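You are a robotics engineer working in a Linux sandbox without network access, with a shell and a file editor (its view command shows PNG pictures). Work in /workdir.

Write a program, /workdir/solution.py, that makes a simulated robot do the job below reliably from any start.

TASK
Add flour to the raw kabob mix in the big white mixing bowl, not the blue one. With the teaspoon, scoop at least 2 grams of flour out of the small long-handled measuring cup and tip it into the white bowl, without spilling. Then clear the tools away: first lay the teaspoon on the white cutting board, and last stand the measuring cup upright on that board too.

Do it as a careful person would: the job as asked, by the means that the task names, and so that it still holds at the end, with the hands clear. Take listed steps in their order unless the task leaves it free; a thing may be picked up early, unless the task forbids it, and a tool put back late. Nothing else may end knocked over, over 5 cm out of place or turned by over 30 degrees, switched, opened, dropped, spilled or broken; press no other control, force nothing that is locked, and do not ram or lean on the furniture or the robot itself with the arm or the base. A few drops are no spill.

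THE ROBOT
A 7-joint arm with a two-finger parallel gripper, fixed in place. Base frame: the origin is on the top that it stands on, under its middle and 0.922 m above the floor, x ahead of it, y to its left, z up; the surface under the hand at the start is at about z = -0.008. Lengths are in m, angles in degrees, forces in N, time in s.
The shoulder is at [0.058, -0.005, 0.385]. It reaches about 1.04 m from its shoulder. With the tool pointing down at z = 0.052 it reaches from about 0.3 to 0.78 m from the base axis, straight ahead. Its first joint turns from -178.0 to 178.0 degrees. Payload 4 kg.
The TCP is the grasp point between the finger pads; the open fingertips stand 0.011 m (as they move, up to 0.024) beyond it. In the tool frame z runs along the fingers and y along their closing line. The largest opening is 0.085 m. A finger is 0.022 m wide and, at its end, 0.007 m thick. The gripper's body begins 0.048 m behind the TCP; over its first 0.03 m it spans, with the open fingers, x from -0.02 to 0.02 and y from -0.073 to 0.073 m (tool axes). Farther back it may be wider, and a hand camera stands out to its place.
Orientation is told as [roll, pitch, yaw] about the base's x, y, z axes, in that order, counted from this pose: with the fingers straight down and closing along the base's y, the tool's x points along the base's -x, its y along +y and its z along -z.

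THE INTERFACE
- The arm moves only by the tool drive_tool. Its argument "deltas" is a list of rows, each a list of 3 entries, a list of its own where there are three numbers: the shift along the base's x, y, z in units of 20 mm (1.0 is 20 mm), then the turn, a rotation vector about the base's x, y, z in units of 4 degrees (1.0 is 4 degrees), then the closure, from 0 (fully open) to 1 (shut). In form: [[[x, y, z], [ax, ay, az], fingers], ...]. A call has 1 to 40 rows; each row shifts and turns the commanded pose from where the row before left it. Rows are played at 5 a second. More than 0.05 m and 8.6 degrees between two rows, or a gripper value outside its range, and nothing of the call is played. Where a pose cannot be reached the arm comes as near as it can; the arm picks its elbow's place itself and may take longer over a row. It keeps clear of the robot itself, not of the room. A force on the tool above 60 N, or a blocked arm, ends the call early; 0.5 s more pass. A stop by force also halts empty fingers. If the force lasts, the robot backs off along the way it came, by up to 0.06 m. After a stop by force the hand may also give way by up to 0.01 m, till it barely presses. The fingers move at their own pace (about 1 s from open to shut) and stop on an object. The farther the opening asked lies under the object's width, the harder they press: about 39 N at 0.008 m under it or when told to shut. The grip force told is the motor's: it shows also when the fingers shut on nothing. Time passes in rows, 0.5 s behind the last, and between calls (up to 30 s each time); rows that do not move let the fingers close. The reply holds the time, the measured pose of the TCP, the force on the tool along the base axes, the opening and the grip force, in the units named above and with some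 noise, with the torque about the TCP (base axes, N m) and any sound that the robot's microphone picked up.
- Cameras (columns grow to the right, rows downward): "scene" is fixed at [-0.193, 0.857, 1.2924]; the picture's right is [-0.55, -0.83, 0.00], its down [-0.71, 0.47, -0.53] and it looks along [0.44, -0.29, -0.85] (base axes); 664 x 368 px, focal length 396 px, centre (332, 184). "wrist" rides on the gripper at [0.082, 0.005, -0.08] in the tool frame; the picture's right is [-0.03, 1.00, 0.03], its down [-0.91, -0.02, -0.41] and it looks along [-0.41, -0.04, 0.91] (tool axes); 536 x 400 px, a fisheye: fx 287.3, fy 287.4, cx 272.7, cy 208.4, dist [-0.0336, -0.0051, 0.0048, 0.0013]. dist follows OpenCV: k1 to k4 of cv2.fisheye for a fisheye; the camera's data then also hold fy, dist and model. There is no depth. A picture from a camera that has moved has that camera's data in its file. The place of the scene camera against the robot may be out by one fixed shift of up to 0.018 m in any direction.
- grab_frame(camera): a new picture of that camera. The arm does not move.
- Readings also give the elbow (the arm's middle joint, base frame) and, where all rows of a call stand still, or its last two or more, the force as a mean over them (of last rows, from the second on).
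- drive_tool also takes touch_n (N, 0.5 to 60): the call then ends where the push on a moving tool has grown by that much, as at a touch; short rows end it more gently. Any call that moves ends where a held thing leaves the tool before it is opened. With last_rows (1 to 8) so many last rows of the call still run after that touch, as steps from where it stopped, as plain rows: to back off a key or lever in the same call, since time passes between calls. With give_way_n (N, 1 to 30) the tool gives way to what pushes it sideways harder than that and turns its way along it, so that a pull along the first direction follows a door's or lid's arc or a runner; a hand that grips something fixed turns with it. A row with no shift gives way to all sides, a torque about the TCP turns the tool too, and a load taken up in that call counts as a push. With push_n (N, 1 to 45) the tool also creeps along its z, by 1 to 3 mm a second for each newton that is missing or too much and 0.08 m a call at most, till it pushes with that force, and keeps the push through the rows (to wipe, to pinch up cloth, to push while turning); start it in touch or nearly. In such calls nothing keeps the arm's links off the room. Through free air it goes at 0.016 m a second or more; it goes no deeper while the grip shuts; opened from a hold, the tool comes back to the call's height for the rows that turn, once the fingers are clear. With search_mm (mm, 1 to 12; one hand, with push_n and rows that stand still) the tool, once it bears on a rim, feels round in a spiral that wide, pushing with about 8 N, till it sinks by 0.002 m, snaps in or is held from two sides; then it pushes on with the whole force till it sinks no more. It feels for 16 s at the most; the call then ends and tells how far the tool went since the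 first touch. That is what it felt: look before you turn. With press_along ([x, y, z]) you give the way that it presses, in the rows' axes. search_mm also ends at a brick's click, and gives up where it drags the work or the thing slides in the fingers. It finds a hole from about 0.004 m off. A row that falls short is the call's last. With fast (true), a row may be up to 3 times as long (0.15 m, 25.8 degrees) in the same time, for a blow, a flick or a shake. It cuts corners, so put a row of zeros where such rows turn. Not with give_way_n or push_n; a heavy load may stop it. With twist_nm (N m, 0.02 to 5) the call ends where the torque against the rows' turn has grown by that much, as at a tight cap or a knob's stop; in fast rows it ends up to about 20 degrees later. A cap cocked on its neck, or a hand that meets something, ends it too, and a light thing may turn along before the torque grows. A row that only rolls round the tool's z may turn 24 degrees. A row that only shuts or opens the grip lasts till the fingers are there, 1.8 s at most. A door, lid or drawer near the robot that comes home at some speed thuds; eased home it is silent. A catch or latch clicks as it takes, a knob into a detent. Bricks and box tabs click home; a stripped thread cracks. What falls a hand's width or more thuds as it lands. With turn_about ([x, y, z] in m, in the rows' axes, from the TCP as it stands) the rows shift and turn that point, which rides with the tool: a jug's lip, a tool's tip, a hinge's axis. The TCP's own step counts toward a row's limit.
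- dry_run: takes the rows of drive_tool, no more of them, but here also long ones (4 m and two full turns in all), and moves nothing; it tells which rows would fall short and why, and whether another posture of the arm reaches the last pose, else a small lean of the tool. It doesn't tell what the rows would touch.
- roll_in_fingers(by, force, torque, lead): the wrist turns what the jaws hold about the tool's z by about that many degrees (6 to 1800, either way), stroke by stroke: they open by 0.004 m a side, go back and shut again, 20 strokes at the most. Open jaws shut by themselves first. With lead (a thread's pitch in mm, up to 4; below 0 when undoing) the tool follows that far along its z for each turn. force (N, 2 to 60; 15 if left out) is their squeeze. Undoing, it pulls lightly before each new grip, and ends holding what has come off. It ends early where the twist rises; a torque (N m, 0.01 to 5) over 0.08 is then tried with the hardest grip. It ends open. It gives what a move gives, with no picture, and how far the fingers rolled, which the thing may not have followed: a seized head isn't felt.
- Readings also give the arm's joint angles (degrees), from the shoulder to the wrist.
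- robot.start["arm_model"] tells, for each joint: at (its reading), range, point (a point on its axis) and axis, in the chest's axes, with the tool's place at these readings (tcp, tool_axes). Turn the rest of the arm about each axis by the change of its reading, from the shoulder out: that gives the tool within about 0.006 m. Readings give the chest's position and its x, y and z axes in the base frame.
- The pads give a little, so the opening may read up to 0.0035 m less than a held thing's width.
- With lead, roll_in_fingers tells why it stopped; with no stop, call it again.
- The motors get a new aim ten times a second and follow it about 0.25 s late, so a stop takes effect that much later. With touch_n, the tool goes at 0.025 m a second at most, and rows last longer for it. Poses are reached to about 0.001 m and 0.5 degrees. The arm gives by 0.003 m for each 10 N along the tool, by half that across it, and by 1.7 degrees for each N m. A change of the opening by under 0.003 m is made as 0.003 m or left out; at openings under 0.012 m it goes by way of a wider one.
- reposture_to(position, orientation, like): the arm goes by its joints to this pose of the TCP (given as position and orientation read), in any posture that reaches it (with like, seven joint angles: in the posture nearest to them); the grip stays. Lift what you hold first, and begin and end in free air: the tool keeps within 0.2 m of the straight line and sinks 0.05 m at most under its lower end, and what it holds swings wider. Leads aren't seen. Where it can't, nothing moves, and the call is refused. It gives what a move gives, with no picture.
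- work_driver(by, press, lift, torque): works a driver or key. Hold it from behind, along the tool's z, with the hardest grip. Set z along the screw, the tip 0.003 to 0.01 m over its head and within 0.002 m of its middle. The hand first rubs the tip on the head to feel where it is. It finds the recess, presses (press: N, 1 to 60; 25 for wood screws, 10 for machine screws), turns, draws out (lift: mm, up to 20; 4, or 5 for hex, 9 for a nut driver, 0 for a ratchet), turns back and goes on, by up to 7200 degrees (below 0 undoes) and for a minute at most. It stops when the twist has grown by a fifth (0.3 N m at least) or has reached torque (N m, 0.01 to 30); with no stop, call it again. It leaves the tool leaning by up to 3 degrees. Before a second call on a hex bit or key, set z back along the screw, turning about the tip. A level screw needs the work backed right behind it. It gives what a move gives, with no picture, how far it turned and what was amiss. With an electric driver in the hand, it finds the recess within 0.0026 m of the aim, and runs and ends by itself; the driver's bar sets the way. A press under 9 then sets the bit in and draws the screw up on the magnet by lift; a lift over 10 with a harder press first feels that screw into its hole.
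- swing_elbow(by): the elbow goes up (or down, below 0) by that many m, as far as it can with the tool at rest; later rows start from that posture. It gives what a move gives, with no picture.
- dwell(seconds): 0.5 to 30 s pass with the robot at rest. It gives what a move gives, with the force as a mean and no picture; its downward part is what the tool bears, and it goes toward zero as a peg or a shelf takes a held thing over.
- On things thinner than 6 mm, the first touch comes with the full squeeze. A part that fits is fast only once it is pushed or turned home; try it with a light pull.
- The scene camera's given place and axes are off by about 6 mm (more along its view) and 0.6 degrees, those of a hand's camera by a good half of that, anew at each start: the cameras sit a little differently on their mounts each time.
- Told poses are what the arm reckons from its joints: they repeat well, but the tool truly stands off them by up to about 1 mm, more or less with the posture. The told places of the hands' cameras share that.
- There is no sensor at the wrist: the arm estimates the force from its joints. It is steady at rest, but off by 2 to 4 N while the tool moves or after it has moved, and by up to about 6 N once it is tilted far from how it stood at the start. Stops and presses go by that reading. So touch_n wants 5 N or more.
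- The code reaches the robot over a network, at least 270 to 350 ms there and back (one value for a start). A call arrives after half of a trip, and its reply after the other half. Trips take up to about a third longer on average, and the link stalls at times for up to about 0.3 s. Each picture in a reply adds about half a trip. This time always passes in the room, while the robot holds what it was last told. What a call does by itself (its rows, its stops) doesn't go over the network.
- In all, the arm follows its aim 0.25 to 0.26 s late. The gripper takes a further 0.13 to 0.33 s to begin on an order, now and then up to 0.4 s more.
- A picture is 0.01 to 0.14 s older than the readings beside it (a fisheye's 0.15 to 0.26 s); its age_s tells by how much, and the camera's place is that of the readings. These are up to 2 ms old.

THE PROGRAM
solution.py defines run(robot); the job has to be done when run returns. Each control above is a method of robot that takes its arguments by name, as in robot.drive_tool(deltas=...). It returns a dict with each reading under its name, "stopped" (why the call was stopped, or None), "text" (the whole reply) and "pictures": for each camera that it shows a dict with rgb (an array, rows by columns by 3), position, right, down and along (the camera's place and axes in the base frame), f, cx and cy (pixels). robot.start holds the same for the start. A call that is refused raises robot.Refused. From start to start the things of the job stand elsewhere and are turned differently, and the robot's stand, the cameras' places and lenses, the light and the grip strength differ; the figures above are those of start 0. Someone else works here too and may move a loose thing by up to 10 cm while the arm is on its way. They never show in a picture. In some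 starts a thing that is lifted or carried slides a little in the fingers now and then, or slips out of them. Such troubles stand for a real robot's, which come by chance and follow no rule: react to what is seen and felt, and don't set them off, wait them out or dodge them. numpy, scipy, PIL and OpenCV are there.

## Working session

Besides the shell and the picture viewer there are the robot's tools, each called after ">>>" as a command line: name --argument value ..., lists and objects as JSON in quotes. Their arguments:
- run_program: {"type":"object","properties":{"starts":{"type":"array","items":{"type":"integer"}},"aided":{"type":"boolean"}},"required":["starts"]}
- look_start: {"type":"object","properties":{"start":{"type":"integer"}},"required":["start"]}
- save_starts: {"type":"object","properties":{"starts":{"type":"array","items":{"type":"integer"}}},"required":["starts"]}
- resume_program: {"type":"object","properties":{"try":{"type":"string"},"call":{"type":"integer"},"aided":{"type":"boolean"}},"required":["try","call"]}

Start 0 reads:
time_s: 0.0
position: [0.5419, 0.0436, 0.3116]
orientation: [0.0, -0.1, 0.0]
force: [0.0, 0.0, 0.0]
wrist_torque: [0.0, 0.0, 0.0]
finger_gap: 0.0852
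gripper_force: 0.0
joint angles: [-27.4, 40.4, -57.5, 85.7, 34.8, 73.0, 145.9]
elbow: [0.295, -0.131, 0.709]
chest position: [-0.0, -0.0, 0.3848]
chest axes: [[1.0, 0.0, 0.0], [0.0, 1.0, 0.0], [0.0, 0.0, 1.0]]
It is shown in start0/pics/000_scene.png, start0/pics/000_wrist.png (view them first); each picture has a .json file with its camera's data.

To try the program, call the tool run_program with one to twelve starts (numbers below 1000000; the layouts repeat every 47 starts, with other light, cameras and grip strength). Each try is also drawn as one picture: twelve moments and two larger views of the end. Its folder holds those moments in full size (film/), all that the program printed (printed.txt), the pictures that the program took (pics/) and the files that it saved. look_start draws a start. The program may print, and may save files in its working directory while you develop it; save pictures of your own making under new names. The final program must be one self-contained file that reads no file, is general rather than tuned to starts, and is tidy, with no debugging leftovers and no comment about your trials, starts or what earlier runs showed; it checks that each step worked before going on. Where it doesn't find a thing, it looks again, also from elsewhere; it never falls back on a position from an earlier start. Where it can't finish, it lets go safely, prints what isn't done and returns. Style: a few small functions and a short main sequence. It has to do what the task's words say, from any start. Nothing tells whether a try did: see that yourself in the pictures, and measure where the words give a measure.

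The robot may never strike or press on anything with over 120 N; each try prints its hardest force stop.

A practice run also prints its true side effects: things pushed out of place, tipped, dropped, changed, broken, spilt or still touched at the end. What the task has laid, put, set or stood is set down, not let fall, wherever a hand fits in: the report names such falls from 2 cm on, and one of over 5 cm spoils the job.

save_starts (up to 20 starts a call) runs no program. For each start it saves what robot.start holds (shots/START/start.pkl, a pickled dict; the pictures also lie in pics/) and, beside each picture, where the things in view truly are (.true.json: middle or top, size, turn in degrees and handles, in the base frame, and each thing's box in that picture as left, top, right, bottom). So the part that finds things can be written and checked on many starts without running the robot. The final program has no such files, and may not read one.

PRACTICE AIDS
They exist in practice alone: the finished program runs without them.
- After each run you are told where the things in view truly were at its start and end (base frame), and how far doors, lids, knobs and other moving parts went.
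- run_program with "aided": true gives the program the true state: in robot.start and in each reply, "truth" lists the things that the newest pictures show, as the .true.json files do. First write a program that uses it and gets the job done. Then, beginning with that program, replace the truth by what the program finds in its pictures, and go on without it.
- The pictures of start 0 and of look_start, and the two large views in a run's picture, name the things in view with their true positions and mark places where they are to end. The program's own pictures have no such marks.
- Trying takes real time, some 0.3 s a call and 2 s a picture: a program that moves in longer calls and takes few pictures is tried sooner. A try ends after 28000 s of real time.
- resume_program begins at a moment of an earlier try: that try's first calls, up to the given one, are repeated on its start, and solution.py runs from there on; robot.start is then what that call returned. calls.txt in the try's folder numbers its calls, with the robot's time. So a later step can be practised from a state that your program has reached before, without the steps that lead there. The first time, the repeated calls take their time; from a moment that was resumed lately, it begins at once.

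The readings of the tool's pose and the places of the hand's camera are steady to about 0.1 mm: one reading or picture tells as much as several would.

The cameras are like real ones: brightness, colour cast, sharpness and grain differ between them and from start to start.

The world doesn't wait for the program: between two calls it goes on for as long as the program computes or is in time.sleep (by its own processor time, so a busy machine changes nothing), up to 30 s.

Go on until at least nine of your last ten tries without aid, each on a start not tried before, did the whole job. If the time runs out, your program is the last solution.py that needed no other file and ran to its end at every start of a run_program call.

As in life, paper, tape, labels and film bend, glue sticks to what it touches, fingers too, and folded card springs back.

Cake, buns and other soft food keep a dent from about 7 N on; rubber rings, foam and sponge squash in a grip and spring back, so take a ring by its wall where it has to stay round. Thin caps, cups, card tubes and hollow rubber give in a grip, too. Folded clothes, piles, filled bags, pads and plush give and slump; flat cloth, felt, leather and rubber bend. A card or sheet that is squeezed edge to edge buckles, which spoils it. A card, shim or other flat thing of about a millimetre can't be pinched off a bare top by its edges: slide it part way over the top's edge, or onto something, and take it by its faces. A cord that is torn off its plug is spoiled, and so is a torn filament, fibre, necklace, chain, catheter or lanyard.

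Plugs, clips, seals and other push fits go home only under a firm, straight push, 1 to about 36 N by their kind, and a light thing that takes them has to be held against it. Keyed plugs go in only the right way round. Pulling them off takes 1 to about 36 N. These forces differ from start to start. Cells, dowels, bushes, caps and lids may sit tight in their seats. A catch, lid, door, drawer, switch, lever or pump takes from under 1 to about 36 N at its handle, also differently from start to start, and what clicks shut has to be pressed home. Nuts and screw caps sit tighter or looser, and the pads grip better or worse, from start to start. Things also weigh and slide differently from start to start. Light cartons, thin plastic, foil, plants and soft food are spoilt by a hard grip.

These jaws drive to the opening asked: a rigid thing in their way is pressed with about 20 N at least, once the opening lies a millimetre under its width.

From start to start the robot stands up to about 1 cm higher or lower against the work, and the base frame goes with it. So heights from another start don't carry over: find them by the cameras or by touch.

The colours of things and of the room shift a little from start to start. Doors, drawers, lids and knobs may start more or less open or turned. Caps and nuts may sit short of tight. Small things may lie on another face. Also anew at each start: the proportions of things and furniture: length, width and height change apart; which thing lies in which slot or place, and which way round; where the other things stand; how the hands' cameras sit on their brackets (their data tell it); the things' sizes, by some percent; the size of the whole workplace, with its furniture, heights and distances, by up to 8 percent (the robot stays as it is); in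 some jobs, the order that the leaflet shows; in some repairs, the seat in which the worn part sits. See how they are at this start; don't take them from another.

```bash
cd /workdir && ls -laR . | head -50 && cat start0/pics/*.json
```

```text
.:
total 16
drwxr-xr-x  4 agent agent 4096 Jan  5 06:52 .
drwxr-xr-x 22 root  root  4096 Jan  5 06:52 ..
drwxr-xr-x  2 agent agent 4096 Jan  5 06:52 pics
drwxr-xr-x  3 agent agent 4096 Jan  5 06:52 start0

./pics:
total 8
drwxr-xr-x 2 agent agent 4096 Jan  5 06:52 .
drwxr-xr-x 4 agent agent 4096 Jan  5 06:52 ..

./start0:
total 12
drwxr-xr-x 3 agent agent 4096 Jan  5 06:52 .
drwxr-xr-x 4 agent agent 4096 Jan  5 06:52 ..
drwxr-xr-x 2 agent agent 4096 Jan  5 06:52 pics

./start0/pics:
total 752
drwxr-xr-x 2 agent agent   4096 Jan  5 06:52 .
drwxr-xr-x 3 agent agent   4096 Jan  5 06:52 ..
-rw-r--r-- 1 agent agent    197 Jan  1  1970 000_scene.json
-rw-r--r-- 1 agent agent 418710 Jan  1  1970 000_scene.png
-rw-r--r-- 1 agent agent    277 Jan  1  1970 000_wrist.json
-rw-r--r-- 1 agent agent 329313 Jan  1  1970 000_wrist.png
{"position": [-0.193, 0.857, 1.2924], "right": [-0.5516, -0.8341, 0.0], "down": [-0.7081, 0.4683, -0.5285], "along": [0.4408, -0.2915, -0.849], "f": 395.9, "cx": 332.0, "cy": 184.0, "age_s": 0.048}{"position": [0.4603, 0.0485, 0.3915], "right": [0.0337, 0.9989, -0.0306], "down": [0.9099, -0.0179, 0.4144], "along": [0.4135, -0.0418, -0.9096], "f": 287.3, "cx": 272.7, "cy": 208.4, "fy": 287.4, "dist": [-0.0336, -0.0051, 0.0048, 0.0013], "model": "fisheye", "age_s": 0.164}
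```

View /workdir/start0/pics/000_scene.png

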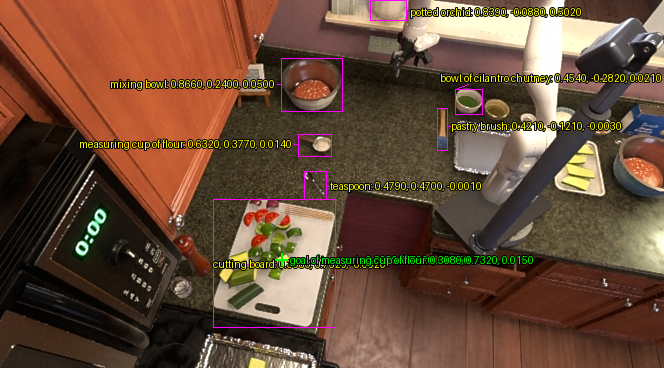

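View /workdir/start0/pics/000_wrist.png

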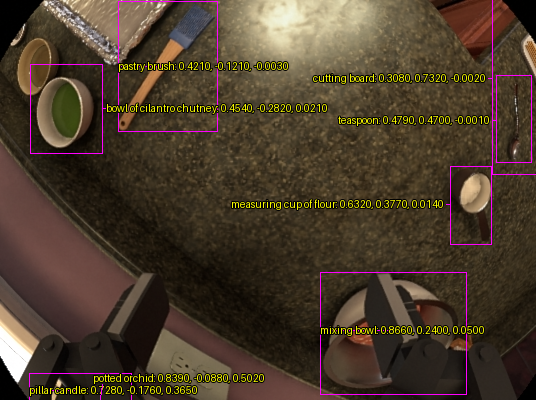

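>>> save_starts --starts '[0,1,2,3,4,5,6,7,8,9,10,11,12,13,14,15,16,17,18,19]'

```text
shots/0: start.pkl, pics/000_scene.true.json, pics/000_wrist.true.json
shots/1: start.pkl, pics/000_scene.true.json, pics/000_wrist.true.json
shots/2: start.pkl, pics/000_scene.true.json, pics/000_wrist.true.json
shots/3: start.pkl, pics/000_scene.true.json, pics/000_wrist.true.json
shots/4: start.pkl, pics/000_scene.true.json, pics/000_wrist.true.json
shots/5: start.pkl, pics/000_scene.true.json, pics/000_wrist.true.json
shots/6: start.pkl, pics/000_scene.true.json, pics/000_wrist.true.json
shots/7: start.pkl, pics/000_scene.true.json, pics/000_wrist.true.json
shots/8: start.pkl, pics/000_scene.true.json, pics/000_wrist.true.json
shots/9: start.pkl, pics/000_scene.true.json, pics/000_wrist.true.json
shots/10: start.pkl, pics/000_scene.true.json, pics/000_wrist.true.json
shots/11: start.pkl, pics/000_scene.true.json, pics/000_wrist.true.json
shots/12: start.pkl, pics/000_scene.true.json, pics/000_wrist.true.json
shots/13: start.pkl, pics/000_scene.true.json, pics/000_wrist.true.json
shots/14: start.pkl, pics/000_scene.true.json, pics/000_wrist.true.json
shots/15: start.pkl, pics/000_scene.true.json, pics/000_wrist.true.json
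shots/16: start.pkl, pics/000_scene.true.json, pics/000_wrist.true.json
shots/17: start.pkl, pics/000_scene.true.json, pics/000_wrist.true.json
shots/18: start.pkl, pics/000_scene.true.json, pics/000_wrist.true.json
shots/19: start.pkl, pics/000_scene.true.json, pics/000_wrist.true.json
```

>>> save_starts --starts '[20,21,22,23,24,25,26,27,28,29]'

```text
shots/20: start.pkl, pics/000_scene.true.json, pics/000_wrist.true.json
shots/21: start.pkl, pics/000_scene.true.json, pics/000_wrist.true.json
shots/22: start.pkl, pics/000_scene.true.json, pics/000_wrist.true.json
shots/23: start.pkl, pics/000_scene.true.json, pics/000_wrist.true.json
shots/24: start.pkl, pics/000_scene.true.json, pics/000_wrist.true.json
shots/25: start.pkl, pics/000_scene.true.json, pics/000_wrist.true.json
shots/26: start.pkl, pics/000_scene.true.json, pics/000_wrist.true.json
shots/27: start.pkl, pics/000_scene.true.json, pics/000_wrist.true.json
shots/28: start.pkl, pics/000_scene.true.json, pics/000_wrist.true.json
shots/29: start.pkl, pics/000_scene.true.json, pics/000_wrist.true.json
```

```bash
cd /workdir && ls shots/0/pics; cat shots/0/pics/000_scene.true.json; echo; cat shots/0/pics/000_wrist.true.json; python3 -c "
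import pickle
d=pickle.load(open('shots/0/start.pkl','rb'))
for k,v in d.items():
    if k!='pictures': print(k,':',v)
print({k:(v if k!='rgb' else v.shape) for k,v in d['pictures']['wrist'].items()})
"; nproc; free -g; python3 -c "import cv2,scipy,numpy;print(cv2.__version__,scipy.__version__,numpy.__version__)"; pip list 2>/dev/null
```

```text
000_scene.json
000_scene.png
000_scene.true.json
000_wrist.json
000_wrist.png
000_wrist.true.json
{"time_s": 0.0, "things": [{"name": "teaspoon", "centre": [0.479, 0.47, -0.001], "size": [0.14, 0.029, 0.014], "yaw": 1.0, "tilt": 0, "foot_top_z": [-0.008, 0.006], "handles": [[0.46, 0.47, -0.001]], "box": [304, 171, 326, 199]}, {"name": "measuring cup of flour", "centre": [0.632, 0.377, 0.014], "size": [0.14, 0.071, 0.044], "yaw": 33.0, "tilt": 0, "foot_top_z": [-0.008, 0.037], "box": [298, 134, 331, 156]}, {"name": "mixing bowl", "centre": [0.866, 0.24, 0.05], "size": [0.252, 0.252, 0.115], "yaw": 135.0, "tilt": 0, "foot_top_z": [-0.008, 0.107], "box": [281, 58, 342, 111]}, {"name": "cutting board", "centre": [0.308, 0.732, -0.002], "size": [0.408, 0.324, 0.011], "yaw": -45.0, "tilt": 0, "foot_top_z": [-0.008, 0.003], "box": [213, 199, 335, 327]}, {"name": "pillar candle", "centre": [0.728, -0.176, 0.365], "size": [0.071, 0.071, 0.119], "yaw": -48.0, "tilt": 0, "foot_top_z": [0.306, 0.425]}, {"name": "potted orchid", "centre": [0.839, -0.088, 0.502], "size": [0.184, 0.141, 0.392], "yaw": -74.0, "tilt": 0, "foot_top_z": [0.306, 0.698], "box": [370, 0, 406, 20]}, {"name": "pastry brush", "centre": [0.421, -0.121, -0.003], "size": [0.214, 0.037, 0.01], "yaw": 137.0, "tilt": 0, "foot_top_z": [-0.008, 0.003], "handles": [[0.451, -0.148, -0.003]], "box": [437, 108, 447, 150]}, {"name": "bowl of cilantro chutney", "centre": [0.454, -0.282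, 0.021], "size": [0.11, 0.107, 0.058], "yaw": -45.0, "tilt": 0, "foot_top_z": [-0.008, 0.051], "box": [455, 89, 482, 114]}]}
{"time_s": 0.0, "things": [{"name": "teaspoon", "centre": [0.479, 0.47, -0.001], "size": [0.14, 0.029, 0.014], "yaw": 1.0, "tilt": 0, "foot_top_z": [-0.008, 0.006], "handles": [[0.46, 0.47, -0.001]], "box": [496, 75, 531, 162]}, {"name": "measuring cup of flour", "centre": [0.632, 0.377, 0.014], "size": [0.14, 0.071, 0.044], "yaw": 33.0, "tilt": 0, "foot_top_z": [-0.008, 0.037], "box": [450, 166, 491, 244]}, {"name": "mixing bowl", "centre": [0.866, 0.24, 0.05], "size": [0.252, 0.252, 0.115], "yaw": 135.0, "tilt": 0, "foot_top_z": [-0.008, 0.107], "box": [320, 272, 466, 394]}, {"name": "cutting board", "centre": [0.308, 0.732, -0.002], "size": [0.408, 0.324, 0.011], "yaw": -45.0, "tilt": 0, "foot_top_z": [-0.008, 0.003], "box": [492, -16, 585, 174]}, {"name": "pillar candle", "centre": [0.728, -0.176, 0.365], "size": [0.071, 0.071, 0.119], "yaw": -48.0, "tilt": 0, "foot_top_z": [0.306, 0.425], "box": [29, 373, 131, 495]}, {"name": "potted orchid", "centre": [0.839, -0.088, 0.502], "size": [0.184, 0.141, 0.392], "yaw": -74.0, "tilt": 0, "foot_top_z": [0.306, 0.698], "box": [93, 449, 111, 467]}, {"name": "pastry brush", "centre": [0.421, -0.121, -0.003], "size": [0.214, 0.037, 0.01], "yaw": 137.0, "tilt": 0, "foot_top_z": [-0.008, 0.003], "handles": [[0.451, -0.148, -0.003]], "box": [118, 1, 217, 131]}, {"name": "bowl of cilantro chutney", "centre": [0.454, -0.282, 0.021], "size": [0.11, 0.107, 0.058], "yaw": -45.0, "tilt": 0, "foot_top_z": [-0.008, 0.051], "box": [30, 64, 102, 153]}]}stopped : None
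text : time_s: 0.0
position: [0.5419, 0.0436, 0.3116]
orientation: [0.0, -0.1, 0.0]
force: [0.0, 0.0, 0.0]
wrist_torque: [0.0, 0.0, 0.0]
finger_gap: 0.0852
gripper_force: 0.0
joint angles: [-27.4, 40.4, -57.5, 85.7, 34.8, 73.0, 145.9]
elbow: [0.295, -0.131, 0.709]
chest position: [-0.0, -0.0, 0.3848]
chest axes: [[1.0, 0.0, 0.0], [0.0, 1.0, 0.0], [0.0, 0.0, 1.0]]
time_s : 0.0
position : [0.5419, 0.0436, 0.3116]
orientation : [0.0, -0.1, 0.0]
force : [0.0, 0.0, 0.0]
wrist_torque : [0.0, 0.0, 0.0]
finger_gap : 0.0852
gripper_force : 0.0
joint angles : [-27.4, 40.4, -57.5, 85.7, 34.8, 73.0, 145.9]
elbow : [0.295, -0.131, 0.709]
chest position : [-0.0, -0.0, 0.3848]
chest axes : [[1.0, 0.0, 0.0], [0.0, 1.0, 0.0], [0.0, 0.0, 1.0]]
arm_model : {'at': [-27.37, 40.37, -57.5, 85.73, 34.84, 72.99, 145.9], 'range': [[-175.0, 175.0], [-126.0, 126.0], [-175.0, 175.0], [2.0, 145.0], [-175.0, 175.0], [-117.0, 117.0], [-175.0, 175.0]], 'point': [[0.06, 0.0, -0.1283], [0.0575, -0.0048, 0.0], [0.1756, -0.0731, 0.1603], [0.2946, -0.1308, 0.3241], [0.4576, -0.0139, 0.267], [0.5414, 0.0431, 0.2363], [0.5417, 0.0434, 0.0688]], 'axis': [[0.0, 0.0, 1.0], [0.4597, 0.8881, 0.0], [-0.5752, 0.2978, -0.7619], [-0.3236, 0.7726, 0.5463], [-0.792, -0.537, 0.2904], [-0.5614, 0.8276, -0.0005], [-0.0022, -0.0009, 1.0]], 'slides': [False, False, False, False, False, False, False], 'tcp': [0.542, 0.0435, -0.0732], 'tool_axes': [[-1.0, -0.0009, -0.0022], [-0.0009, 1.0, 0.0009], [0.0022, 0.0009, -1.0]]}
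{'position': array([0.4603, 0.0485, 0.3915]), 'right': array([ 0.0337,  0.9989, -0.0306]), 'down': array([ 0.9099, -0.0179,  0.4144]), 'along': array([ 0.4135, -0.0418, -0.9096]), 'f': 287.3, 'cx': 272.7, 'cy': 208.4, 'fy': 287.4, 'dist': array([-0.0336, -0.0051,  0.0048,  0.0013]), 'model': 'fisheye', 'age_s': 0.164, 'rgb': (400, 536, 3)}
2
               total        used        free      shared  buff/cache   available
Mem:               3           0           3           0           0           3
Swap:              0           0           0
4.12.0 1.16.1 2.3.5
```

>>> save_starts --starts '[30,31,32,33,34,35]'

```text
shots/30: start.pkl, pics/000_scene.true.json, pics/000_wrist.true.json
shots/31: start.pkl, pics/000_scene.true.json, pics/000_wrist.true.json
shots/32: start.pkl, pics/000_scene.true.json, pics/000_wrist.true.json
shots/33: start.pkl, pics/000_scene.true.json, pics/000_wrist.true.json
shots/34: start.pkl, pics/000_scene.true.json, pics/000_wrist.true.json
shots/35: start.pkl, pics/000_scene.true.json, pics/000_wrist.true.json
```

```bash
cd /workdir && mkdir -p dev && cat > dev/tab.py <<'E'
import json,glob,pickle,sys
for s in range(200):
    try: t=json.load(open(f'shots/{s}/pics/000_scene.true.json'))['things']
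    except: continue
    d=pickle.load(open(f'shots/{s}/start.pkl','rb'))
    T={x['name']:x for x in t}
    o=f'{s:3d}'
    for n in ['teaspoon','measuring cup of flour','mixing bowl','cutting board']:
        x=T.get(n)
        if x: o+=' | %s %s %4.0f'%(' '.join('%.3f'%v for v in x['centre'][:2]),' '.join('%3.0f'%(v*1000) for v in x['size']),x['yaw'])
        else: o+=' | none'
    print(o,T['cutting board']['foot_top_z'][0], d['position'], d['pictures']['scene']['position'], d['pictures']['scene']['f'])
E
python3 dev/tab.py
python3 - <<'E'
import pickle,numpy as np,cv2
for k in range(3):
    ims=[pickle.load(open(f'/workdir/shots/{s}/start.pkl','rb'))['pictures']['scene']['rgb'] for s in range(k*9,k*9+9)]
    im=np.vstack([np.hstack(ims[i*3:i*3+3]) for i in range(3)])
    cv2.imwrite(f'/workdir/dev/sc{k}.png',im[...,::-1])
E
```

```text
  0 | 0.479 0.470 140  29  14    1 | 0.632 0.377 140  71  44   33 | 0.866 0.240 252 252 115  135 | 0.308 0.732 408 324  11  -45 -0.008 [0.5419, 0.0436, 0.3116] [-0.193   0.857   1.2924] 395.9
  1 | 0.555 0.627 137  28  14 -120 | 0.455 0.412 138  70  44  149 | 0.739 0.234 248 248 113 -169 | 0.288 0.869 391 324  12  -39 -0.01 [0.4168, 0.3061, 0.3213] [ 0.9831 -0.0057  0.8754] 408.6
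  2 | 0.590 0.416 143  29  15   37 | 0.645 0.229 144  73  46   41 | 0.862 0.058 258 258 118   74 | 0.352 0.677 435 344  12  -50 -0.008 [0.1944, 0.4945, 0.2707] [ 0.6104 -0.5388  0.8197] 464.3
  3 | 0.490 0.355 137  28  14  105 | 0.526 0.179 138  70  44 -138 | 0.828 0.237 248 248 113 -144 | 0.373 0.733 406 318  11  -51 -0.009 [0.1129, 0.4506, 0.2895] [ 0.6532 -0.2732  0.9011] 467.3
  4 | 0.592 0.402 140  29  14  103 | 0.544 0.265 140  71  44 -113 | 0.752 0.107 252 252 115  -17 | 0.397 0.737 423 343  11  -49 -0.007 [0.3663, 0.2916, 0.2824] [0.0958 0.805  0.9895] 294.4
  5 | 0.485 0.409 140  29  14   52 | 0.644 0.368 140  71  44 -174 | 0.746 0.081 252 252 115   53 | 0.324 0.714 420 321  11  -47 -0.009 [0.4474, 0.3084, 0.308] [-0.3186  0.6276  0.7463] 337.9
  6 | 0.415 0.506 137  28  14   51 | 0.505 0.438 138  70  44    7 | 0.695 0.215 248 248 113   46 | 0.214 0.784 412 338  12  -38 -0.006 [0.4803, 0.2544, 0.3479] [-0.1903  0.925   0.8455] 298.6
  7 | 0.413 0.511 142  29  14 -130 | 0.492 0.417 143  72  45 -112 | 0.760 0.351 257 257 117 -137 | 0.184 0.772 412 327  12  -39 -0.003 [0.5456, 0.174, 0.2543] [-0.083   1.0344  0.9204] 322.4
  8 | 0.471 0.546 140  29  14   47 | 0.494 0.390 140  71  44  -89 | 0.642 0.179 252 252 115 -151 | 0.263 0.827 401 341  11  -40 -0.009 [0.4954, 0.2239, 0.2433] [-0.132   0.8478  0.9179] 298.2
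  9 | 0.585 0.561 140  29  14  121 | 0.595 0.394 140  71  44 -118 | 0.756 0.180 252 252 115  150 | 0.286 0.789 418 335  11  -42 -0.002 [0.3469, 0.4183, 0.2878] [ 0.697  -0.0853  0.9967] 356.7
 10 | 0.600 0.498 140  29  14  -27 | 0.574 0.343 140  71  44  -20 | 0.724 0.144 252 252 115   34 | 0.341 0.760 430 327  12  -47 -0.002 [0.1005, 0.5115, 0.3262] [0.0953 0.9116 0.9724] 293.5
 11 | 0.457 0.534 140  29  14   42 | 0.535 0.461 140  71  44  100 | 0.729 0.244 252 252 115 -100 | 0.254 0.830 418 326  12  -39 -0.003 [0.2465, 0.3696, 0.3451] [ 0.62   -0.2071  0.8717] 379.7
 12 | 0.512 0.597 137  28  14   62 | 0.494 0.376 138  70  44 -126 | 0.729 0.256 248 248 113  137 | 0.252 0.787 416 331  11  -40 -0.003 [0.4404, 0.3488, 0.316] [-0.5806  0.9111  0.9531] 448.5
 13 | 0.366 0.297 140  29  14   48 | 0.406 0.181 140  71  44 -131 | 0.637 0.084 252 252 115  124 | 0.313 0.738 421 318  11  -47 -0.002 [0.1517, 0.5213, 0.2603] [ 0.5621 -0.2897  0.8818] 370.8
 14 | 0.444 0.236 140  29  14 -176 | 0.670 0.313 140  71  44   12 | 0.673 0.001 252 252 115  119 | 0.375 0.684 420 339  12  -51 -0.005 [0.321, 0.3405, 0.2659] [ 0.9816 -0.359   1.2044] 505.5
 15 | 0.436 0.520 140  29  14 -176 | 0.392 0.345 140  71  44  119 | 0.633 0.173 252 252 115  -59 | 0.231 0.820 401 323  12  -40 -0.009 [0.2397, 0.4617, 0.2808] [-0.4104  0.561   0.7766] 367.7
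 16 | 0.483 0.486 142  29  14   35 | 0.630 0.473 143  72  45   -7 | 0.824 0.296 257 257 117   71 | 0.273 0.796 413 333  12  -42 -0.002 [0.5434, 0.0229, 0.2679] [-0.2984  0.6496  0.8959] 327.0
 17 | 0.402 0.277 140  29  14  141 | 0.575 0.375 140  71  44  117 | 0.562 0.048 252 252 115  132 | 0.312 0.715 413 341  12  -48 -0.005 [0.4245, 0.362, 0.3194] [-0.4789  1.1049  0.847 ] 475.6
 18 | 0.546 0.567 136  28  14   25 | 0.515 0.385 137  69  43  128 | 0.826 0.391 245 245 112   50 | 0.336 0.842 415 328  11  -43 -0.001 [0.4647, 0.2805, 0.3379] [-0.2393  1.0916  0.6558] 355.5
 19 | 0.548 0.542 140  29  14  -93 | 0.594 0.430 140  71  44 -142 | 0.772 0.228 252 252 115   26 | 0.291 0.751 420 330  11  -42 -0.002 [0.1896, 0.457, 0.3116] [ 0.7415 -0.0613  0.99  ] 380.8
 20 | 0.487 0.481 140  29  14   58 | 0.572 0.430 140  71  44 -151 | 0.778 0.302 252 252 115  -42 | 0.296 0.773 423 327  12  -43 -0.003 [0.5187, 0.2074, 0.2445] [-0.1555  0.8717  0.8438] 301.9
 21 | 0.544 0.528 140  29  14 -105 | 0.638 0.441 140  71  44   48 | 0.818 0.268 252 252 115  119 | 0.307 0.752 397 340  12  -44 -0.006 [0.468, 0.2758, 0.3493] [-0.3615  0.5602  0.6729] 361.5
 22 | 0.495 0.469 136  28  14 -155 | 0.613 0.407 137  69  43  176 | 0.801 0.200 246 246 112  100 | 0.317 0.731 392 322  11  -47 -0.001 [0.4343, 0.3078, 0.2649] [-0.45    1.009   0.9882] 447.6
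 23 | 0.489 0.511 140  29  14   36 | 0.501 0.369 140  71  44 -120 | 0.664 0.228 252 252 115  148 | 0.262 0.793 408 319  11  -42 -0.006 [0.1048, 0.4477, 0.3484] [-0.1487  0.9871  0.8002] 308.3
 24 | 0.500 0.524 135  28  14  180 | 0.651 0.397 136  69  43   60 | 0.576 0.095 244 244 112   69 | 0.300 0.783 390 315  11  -44 -0.007 [0.5438, 0.1792, 0.2395] [-0.3498  0.5167  0.795 ] 391.7
 25 | 0.466 0.367 136  28  14  149 | 0.666 0.410 137  69  43  149 | 0.824 0.201 246 246 112 -142 | 0.304 0.755 410 327  11  -44 -0.01 [0.1262, 0.4428, 0.3386] [ 0.4548 -0.3592  0.8385] 486.4
 26 | 0.530 0.548 136  28  14  111 | 0.472 0.363 137  69  43 -160 | 0.706 0.273 245 245 112   67 | 0.221 0.770 415 322  11  -39 0.0 [0.5313, 0.067, 0.2943] [-0.2459  0.7493  0.885 ] 305.8
 27 | 0.294 0.398 135  28  14  147 | 0.130 0.268 136  69  43  157 | 0.357 0.028 245 245 112   12 | 0.252 0.727 414 315  11  -84 -0.005 [0.3112, 0.4304, 0.3121] [-0.1583  1.2369  1.1623] 400.4
 28 | 0.425 0.265 142  29  14  152 | 0.661 0.372 143  72  45   -4 | 0.792 0.120 256 256 117 -145 | 0.349 0.720 420 335  11  -47 -0.004 [0.4786, 0.2574, 0.3528] [ 0.3322 -0.2775  0.9784] 505.5
 29 | 0.490 0.394 135  28  14   26 | 0.520 0.310 136  69  43 -105 | 0.693 0.079 245 245 112   27 | 0.305 0.702 398 317  11  -45 -0.001 [0.4063, 0.3609, 0.2694] [ 0.9567 -0.7308  1.4254] 505.5
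 30 | 0.550 0.580 140  29  14 -126 | 0.548 0.435 140  71  44 -137 | 0.757 0.246 252 252 115  169 | 0.296 0.849 425 343  11  -39 -0.005 [0.33, 0.4314, 0.3295] [ 0.9118 -0.0551  0.8902] 388.4
 31 | 0.384 0.314 142  29  14  123 | 0.497 0.402 143  72  45   58 | 0.588 0.156 256 256 117  158 | 0.245 0.780 435 345  12  -40 -0.001 [0.2142, 0.379, 0.2467] [-0.5525  1.1125  0.8767] 464.8
 32 | 0.463 0.322 140  29  14  114 | 0.593 0.351 140  71  44  130 | 0.639 0.066 252 252 115   24 | 0.375 0.768 419 341  11  -48 -0.002 [0.2193, 0.4038, 0.3164] [ 0.6641 -0.3995  0.7116] 394.9
 33 | 0.467 0.517 140  29  14   48 | 0.615 0.577 140  71  44   59 | 0.761 0.344 252 252 115 -167 | 0.244 0.801 407 343  12  -39 -0.004 [0.4491, 0.0993, 0.3508] [-0.661   0.7353  0.994 ] 473.0
 34 | 0.460 0.415 137  28  14 -112 | 0.540 0.310 138  70  44   88 | 0.751 0.078 247 247 113  160 | 0.326 0.714 405 323  12  -46 -0.003 [0.4865, 0.2405, 0.3499] [-0.3346  0.5159  0.757 ] 361.7
 35 | 0.479 0.293 143  29  15   91 | 0.655 0.385 144  73  46   54 | 0.754 0.060 258 258 118  -13 | 0.370 0.742 425 331  12  -47 -0.006 [0.3666, 0.4011, 0.3255] [ 0.3772 -0.4704  0.7506] 503.1
```

View /workdir/dev/sc0.png

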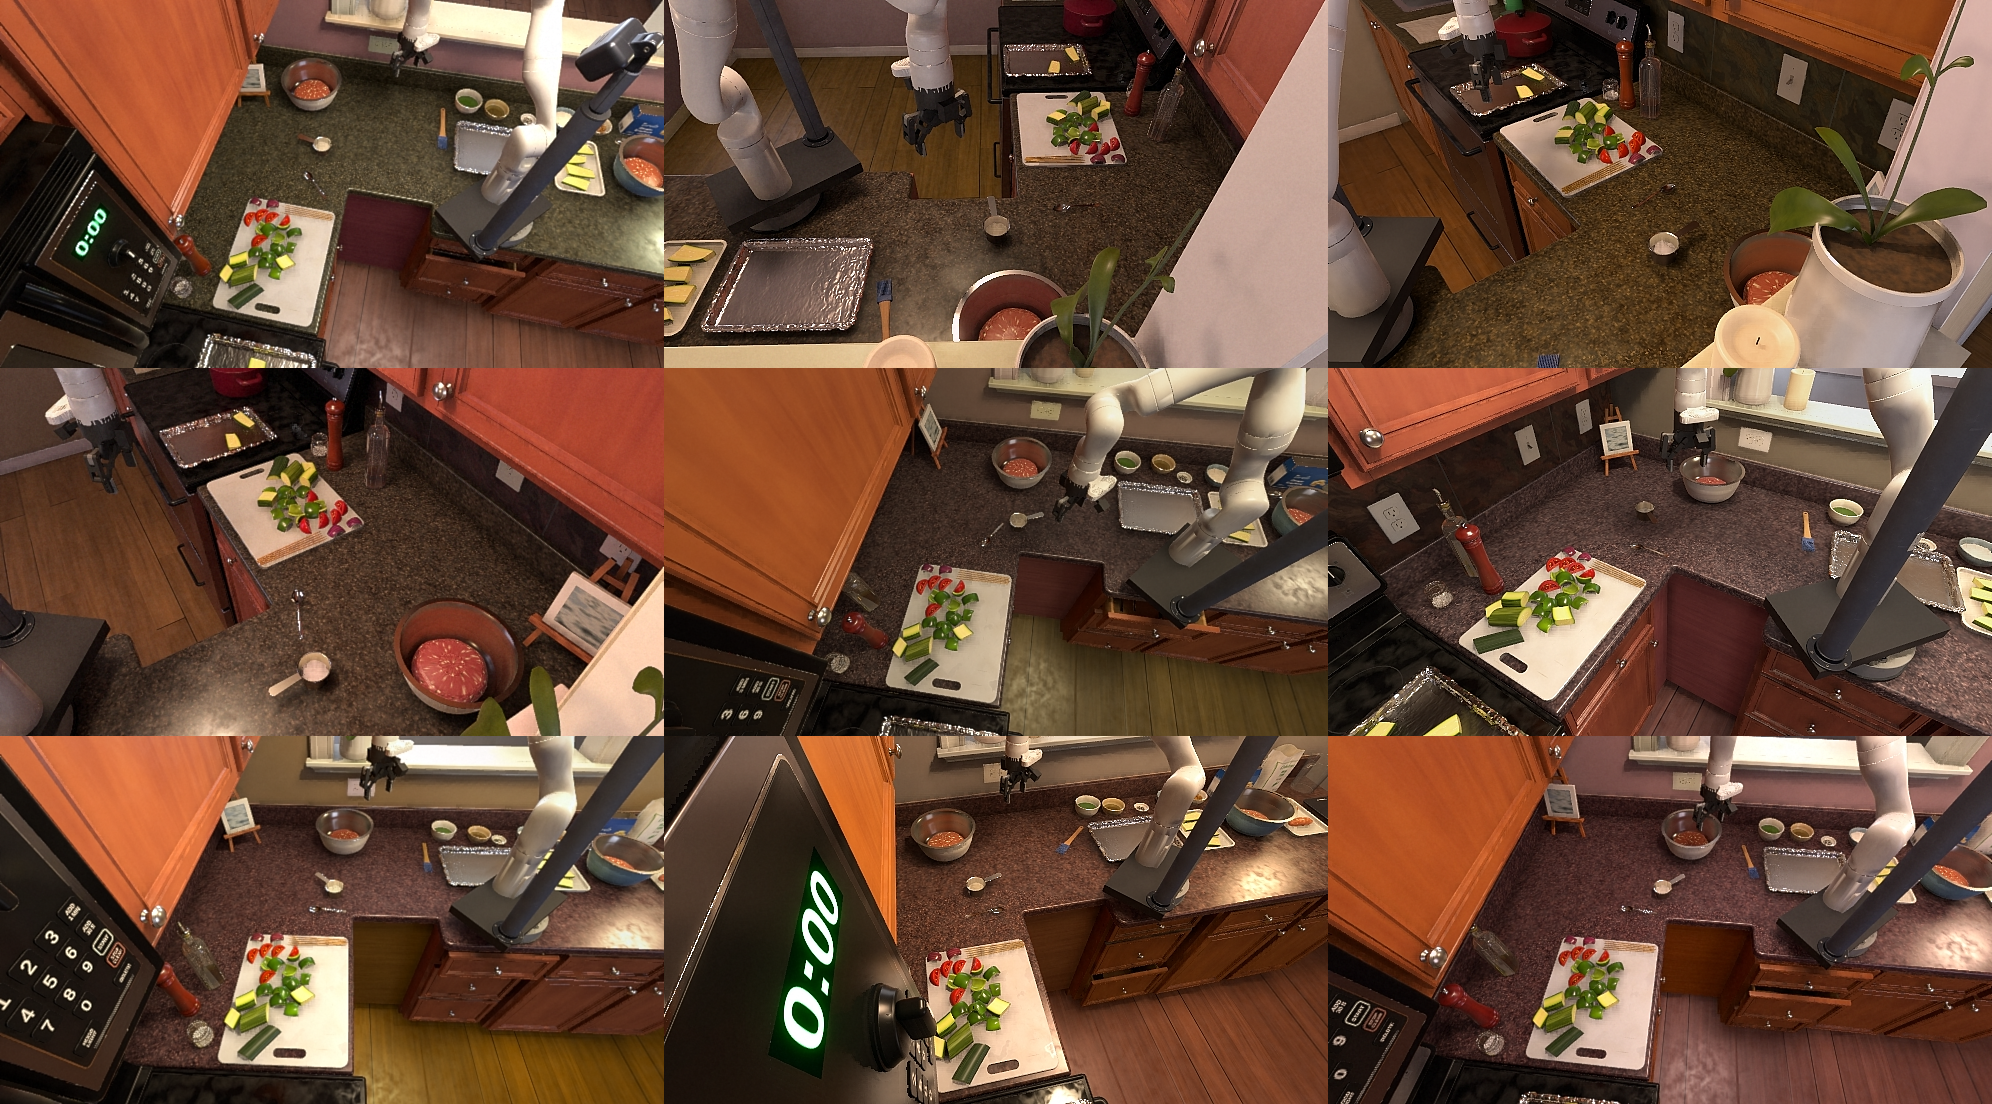

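View /workdir/dev/sc1.png

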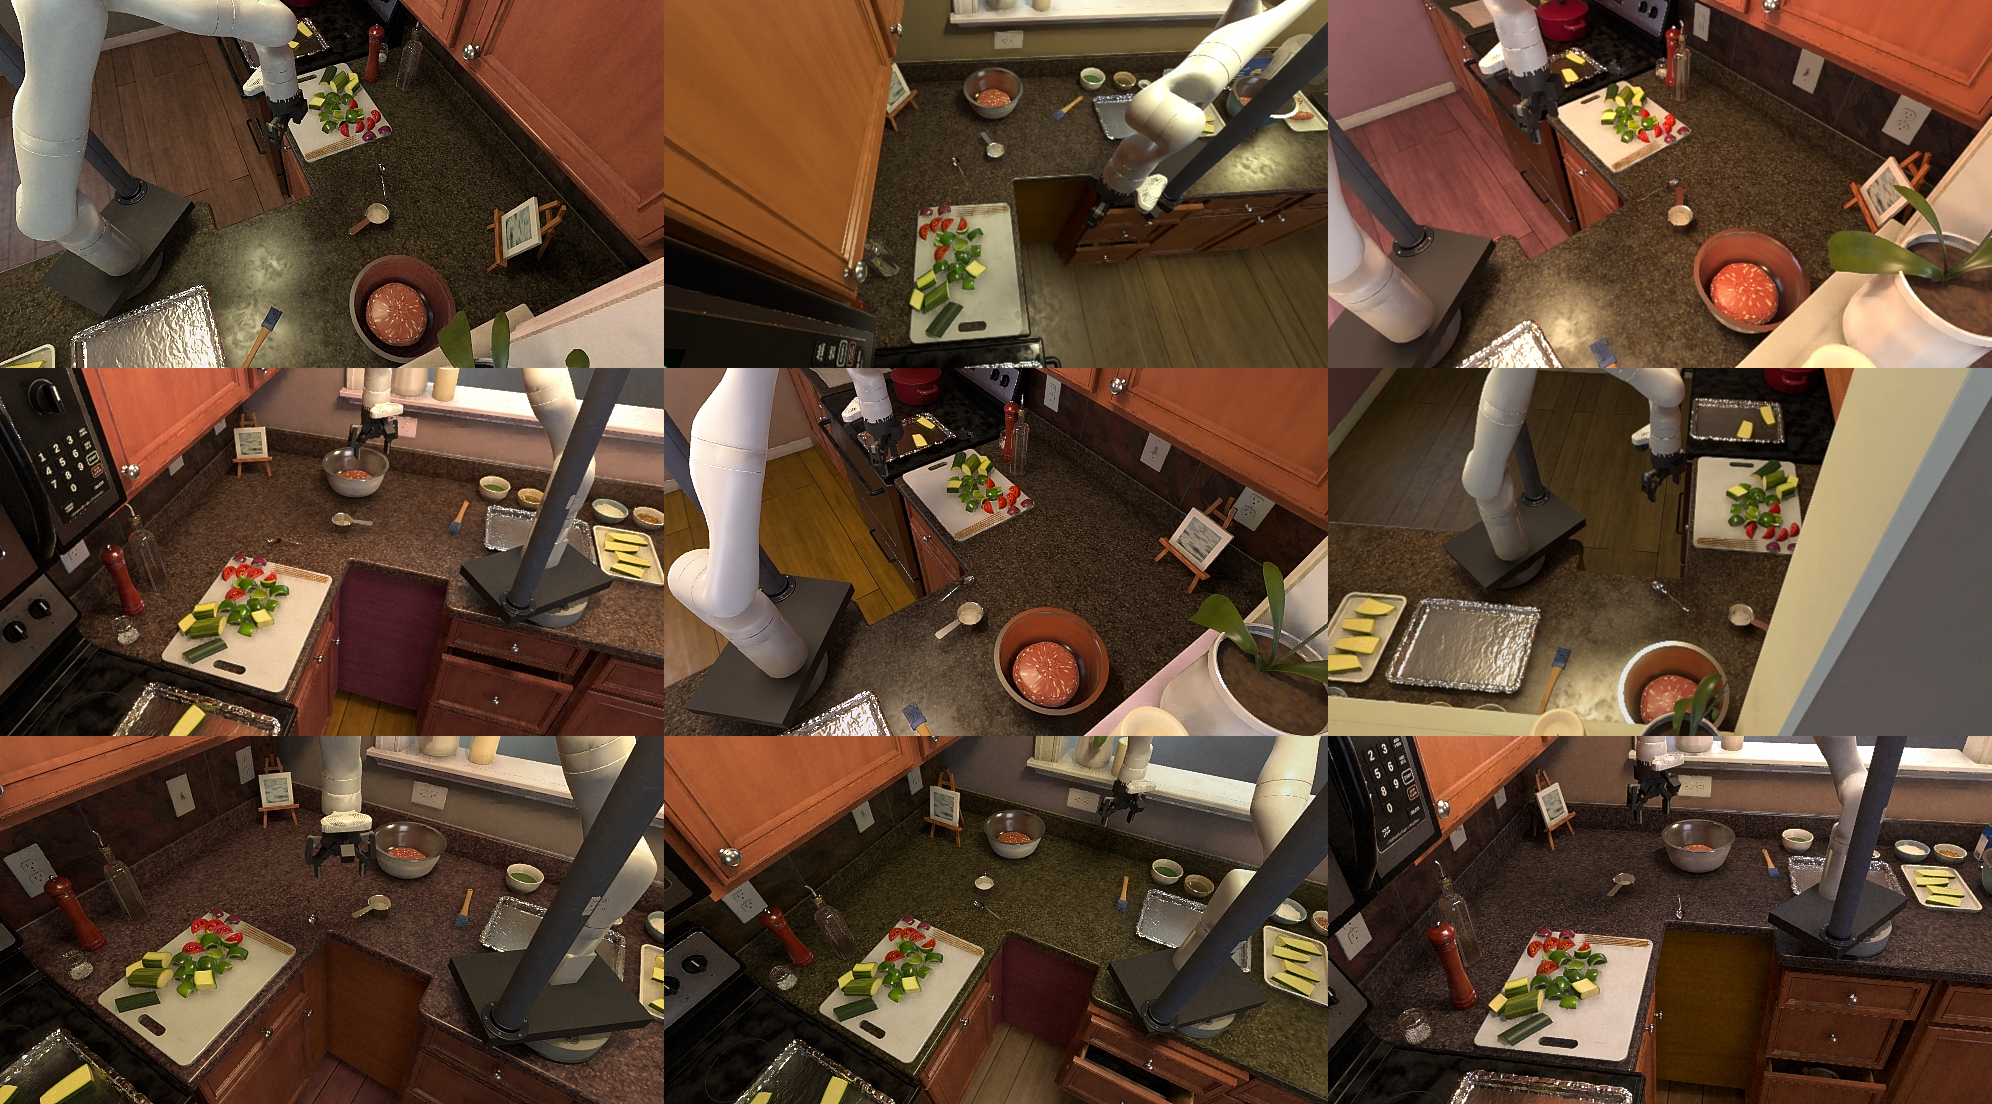

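```bash
cd /workdir && python3 - <<'E'
import pickle,numpy as np,cv2
L=lambda s,c:pickle.load(open(f'/workdir/shots/{s}/start.pkl','rb'))['pictures'][c]['rgb']
ims=[L(s,'wrist') for s in [1,4,5,6,9,12,17,27,21]]
im=np.vstack([np.hstack(ims[i*3:i*3+3]) for i in range(3)])
cv2.imwrite(f'/workdir/dev/wr0.png',im[...,::-1])
cv2.imwrite(f'/workdir/dev/s27.png',cv2.resize(L(27,'scene')[...,::-1],None,fx=1.5,fy=1.5))
E
```

```text
(no output)
```

View /workdir/dev/wr0.png

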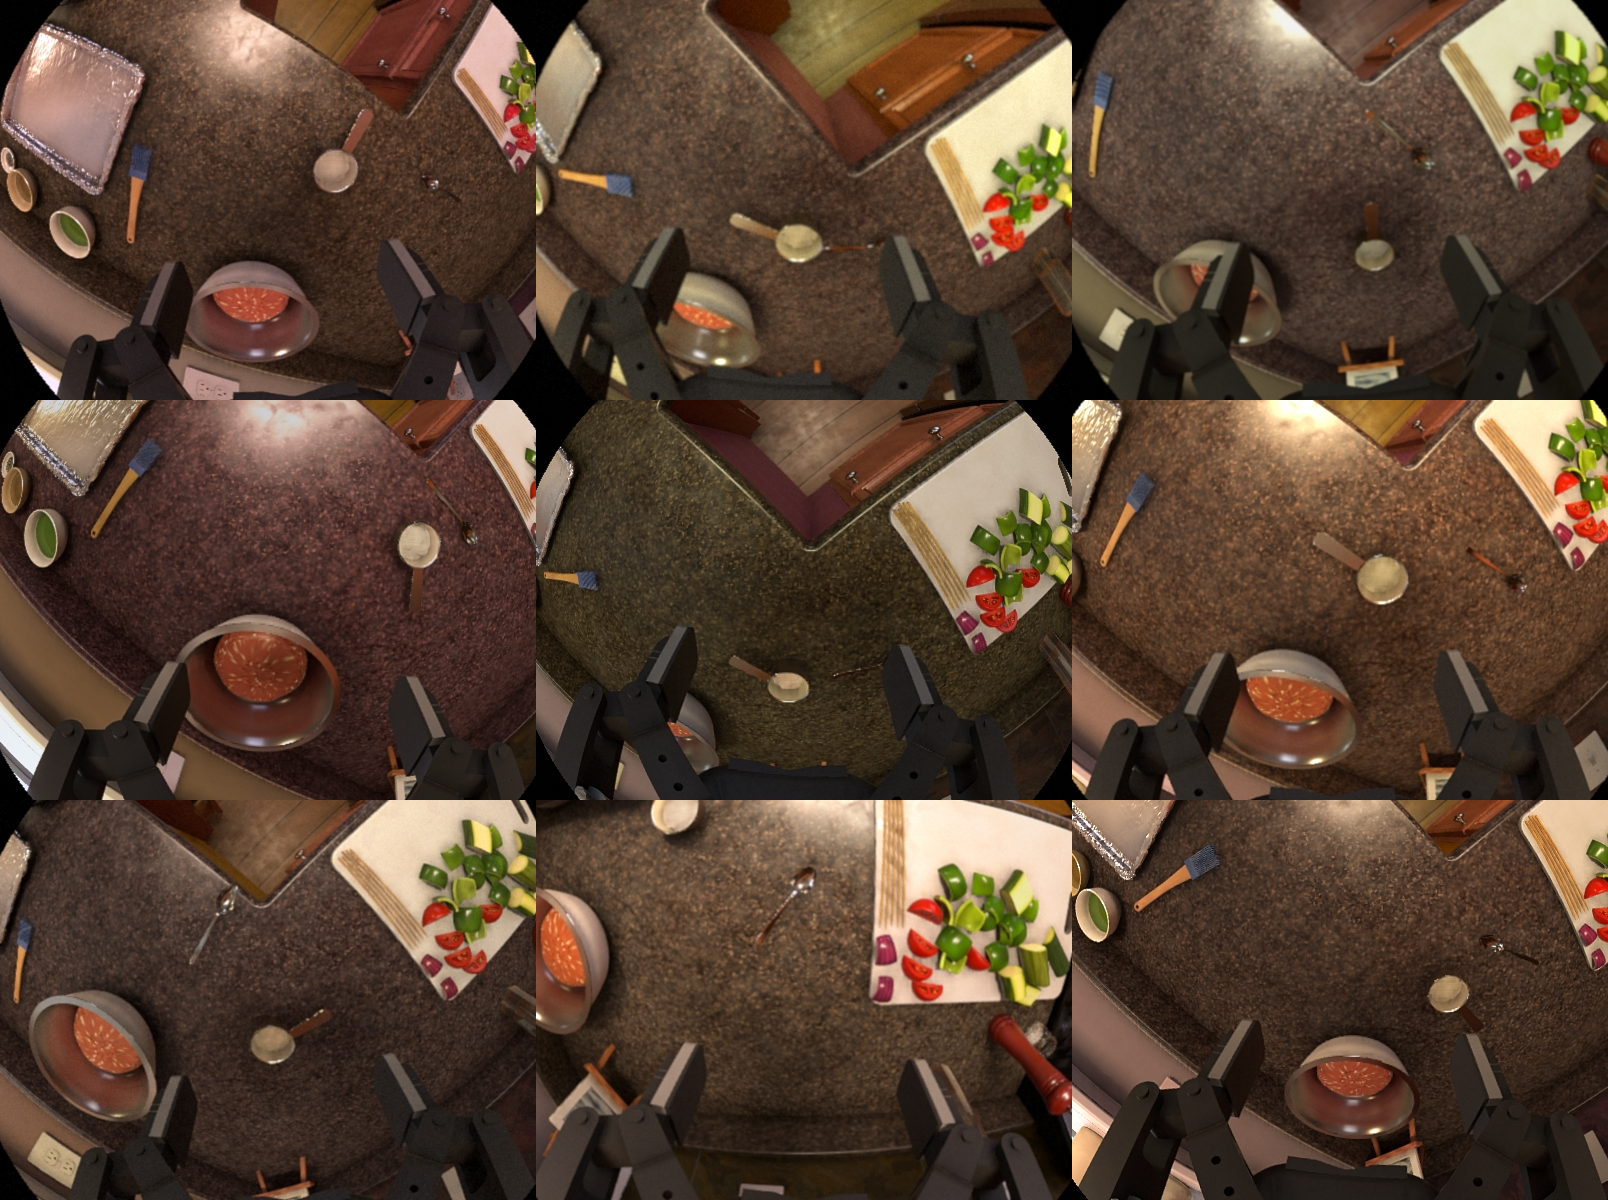

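View /workdir/dev/s27.png

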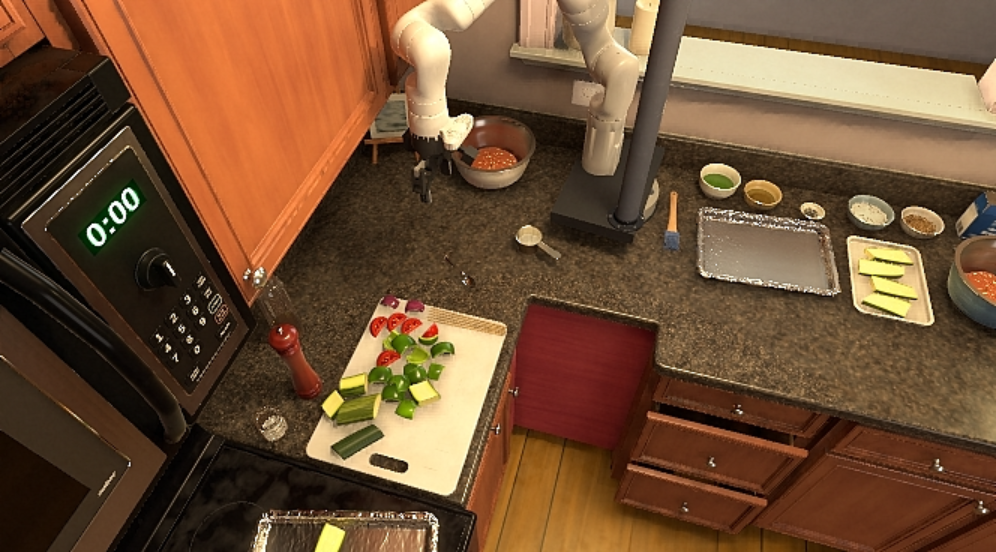

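```bash
cd /workdir && cat > dev/lib0.py <<'E'
import numpy as np, cv2, pickle
from scipy.spatial.transform import Rotation as Rot
DOWN = np.diag([-1.0, 1.0, -1.0])
def rot(axis, deg): return Rot.from_euler(axis, deg, degrees=True).as_matrix()
def tool(yaw, pitch=0.0, roll=0.0): return rot('z', yaw) @ rot('y', pitch) @ rot('x', roll) @ DOWN
def wrap(a): return (a + 180) % 360 - 180
def unit(deg): return np.array([np.cos(np.radians(deg)), np.sin(np.radians(deg)), 0.0])
UP=np.array([0,0,1.0])
class Arm:
    def __init__(s, robot):
        s.robot = robot; s.grip = 0.0 if robot.start['finger_gap']>0.08 else 1.0; s.read(robot.start); s.log=[]
    def read(s, r):
        s.last = r; s.p = np.array(r['position']); s.R = rot('xyz', r['orientation']) @ DOWN
        if 'truth' in r and r['truth']:
            if not hasattr(s,'T'): s.T={}
            tr=r['truth']
            tr=tr['things'] if isinstance(tr,dict) else tr
            s.T.update({t['name']:t for t in tr})
        return r
    def rows(s, poses, step=0.04, turn=8.0):
        p, R, out = s.p, s.R, []
        for q, Q in poses:
            v = Rot.from_matrix(Q @ R.T).as_rotvec(degrees=True); d = np.asarray(q) - p
            n = int(max(1, np.ceil(np.linalg.norm(d) / step), np.ceil(np.linalg.norm(v) / turn)))
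            out += [[list(d / n / 0.02), list(v / n / 4), s.grip]] * n
            p, R = np.asarray(q), Q
        return out
    def path(s, poses, step=0.04, turn=8.0, **kw):
        rows = s.rows(poses, step, turn)
        for i in range(0, len(rows), 40):
            r = s.read(s.robot.drive_tool(deltas=rows[i:i + 40], **kw))
            if r['stopped']: print('STOP', r['stopped']); break
        return r
    def go(s, p, R=None, **kw): return s.path([(p, s.R if R is None else R)], **kw)
    def fingers(s, gap, n=2):
        s.grip = float(np.clip(1 - gap / 0.085, 0, 1))
        return s.read(s.robot.drive_tool(deltas=[[[0,0,0],[0,0,0],s.grip]] * n))
    def look(s, tag='', cam='wrist'):
        r = s.robot.grab_frame(camera=cam)
        if 'position' in r: s.read(r)
        pic = r['pictures'][cam]
        s.log.append(dict(tag=tag, pic=pic, p=s.p, R=s.R, truth=r.get('truth'), gap=s.last['finger_gap'], q=s.last['joint angles']))
        return pic
    def save(s): pickle.dump(s.log, open('log.pkl', 'wb'))
    def st(s,tag=''):
        r=s.last; print(tag, r['time_s'], r['position'], r['orientation'], 'F',r['force'], 'gap',r['finger_gap'], r['gripper_force'], 'q',r['joint angles'], 'el',r['elbow'])
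E
cat dev/lib0.py > solution.py; cat >> solution.py <<'E'
def run(robot):
    a=Arm(robot)
    print(robot.start['truth'])
    sp=a.T['teaspoon']; cup=a.T['measuring cup of flour']
    w=robot.start['pictures']['wrist']
    cam=a.R.T@(w['position']-a.p); al=a.R.T@w['along']
    def view(c,yaw,pitch,dist,tag):
        R=tool(yaw,pitch)
        d=R@np.array([-0.2,0,0.98])
        p=np.array(c)-dist*d-R@cam
        r=a.go(p,R); a.st(tag); print(list(r['pictures']))
        a.look(tag)
        return r
    r=view([0.5,0.42,0],45,12,0.4,'over')
    print(r['text']); print(r.keys())
    print(a.last['text'])
    view(sp['centre'],0,12,0.2,'sp')
    view(sp['centre'],90,12,0.14,'sp')
    view(sp['centre'],90,-30,0.2,'sp')
    view(sp['centre'],90,-45,0.27,'sp')
    view(cup['centre'],90,0,0.25,'cup')
    view(cup['centre'],120,12,0.16,'cup')
    view(cup['centre'],120,-40,0.25,'cup')
    view(cup['centre'],90,0,0.3,'cup')
    r=robot.dry_run(deltas=a.rows([(a.p,tool(180)),(a.p,tool(270)),(a.p,tool(360))],1,90))
    print(r)
    a.look('scene','scene')
    a.save()
E
```

```text
(no output)
```

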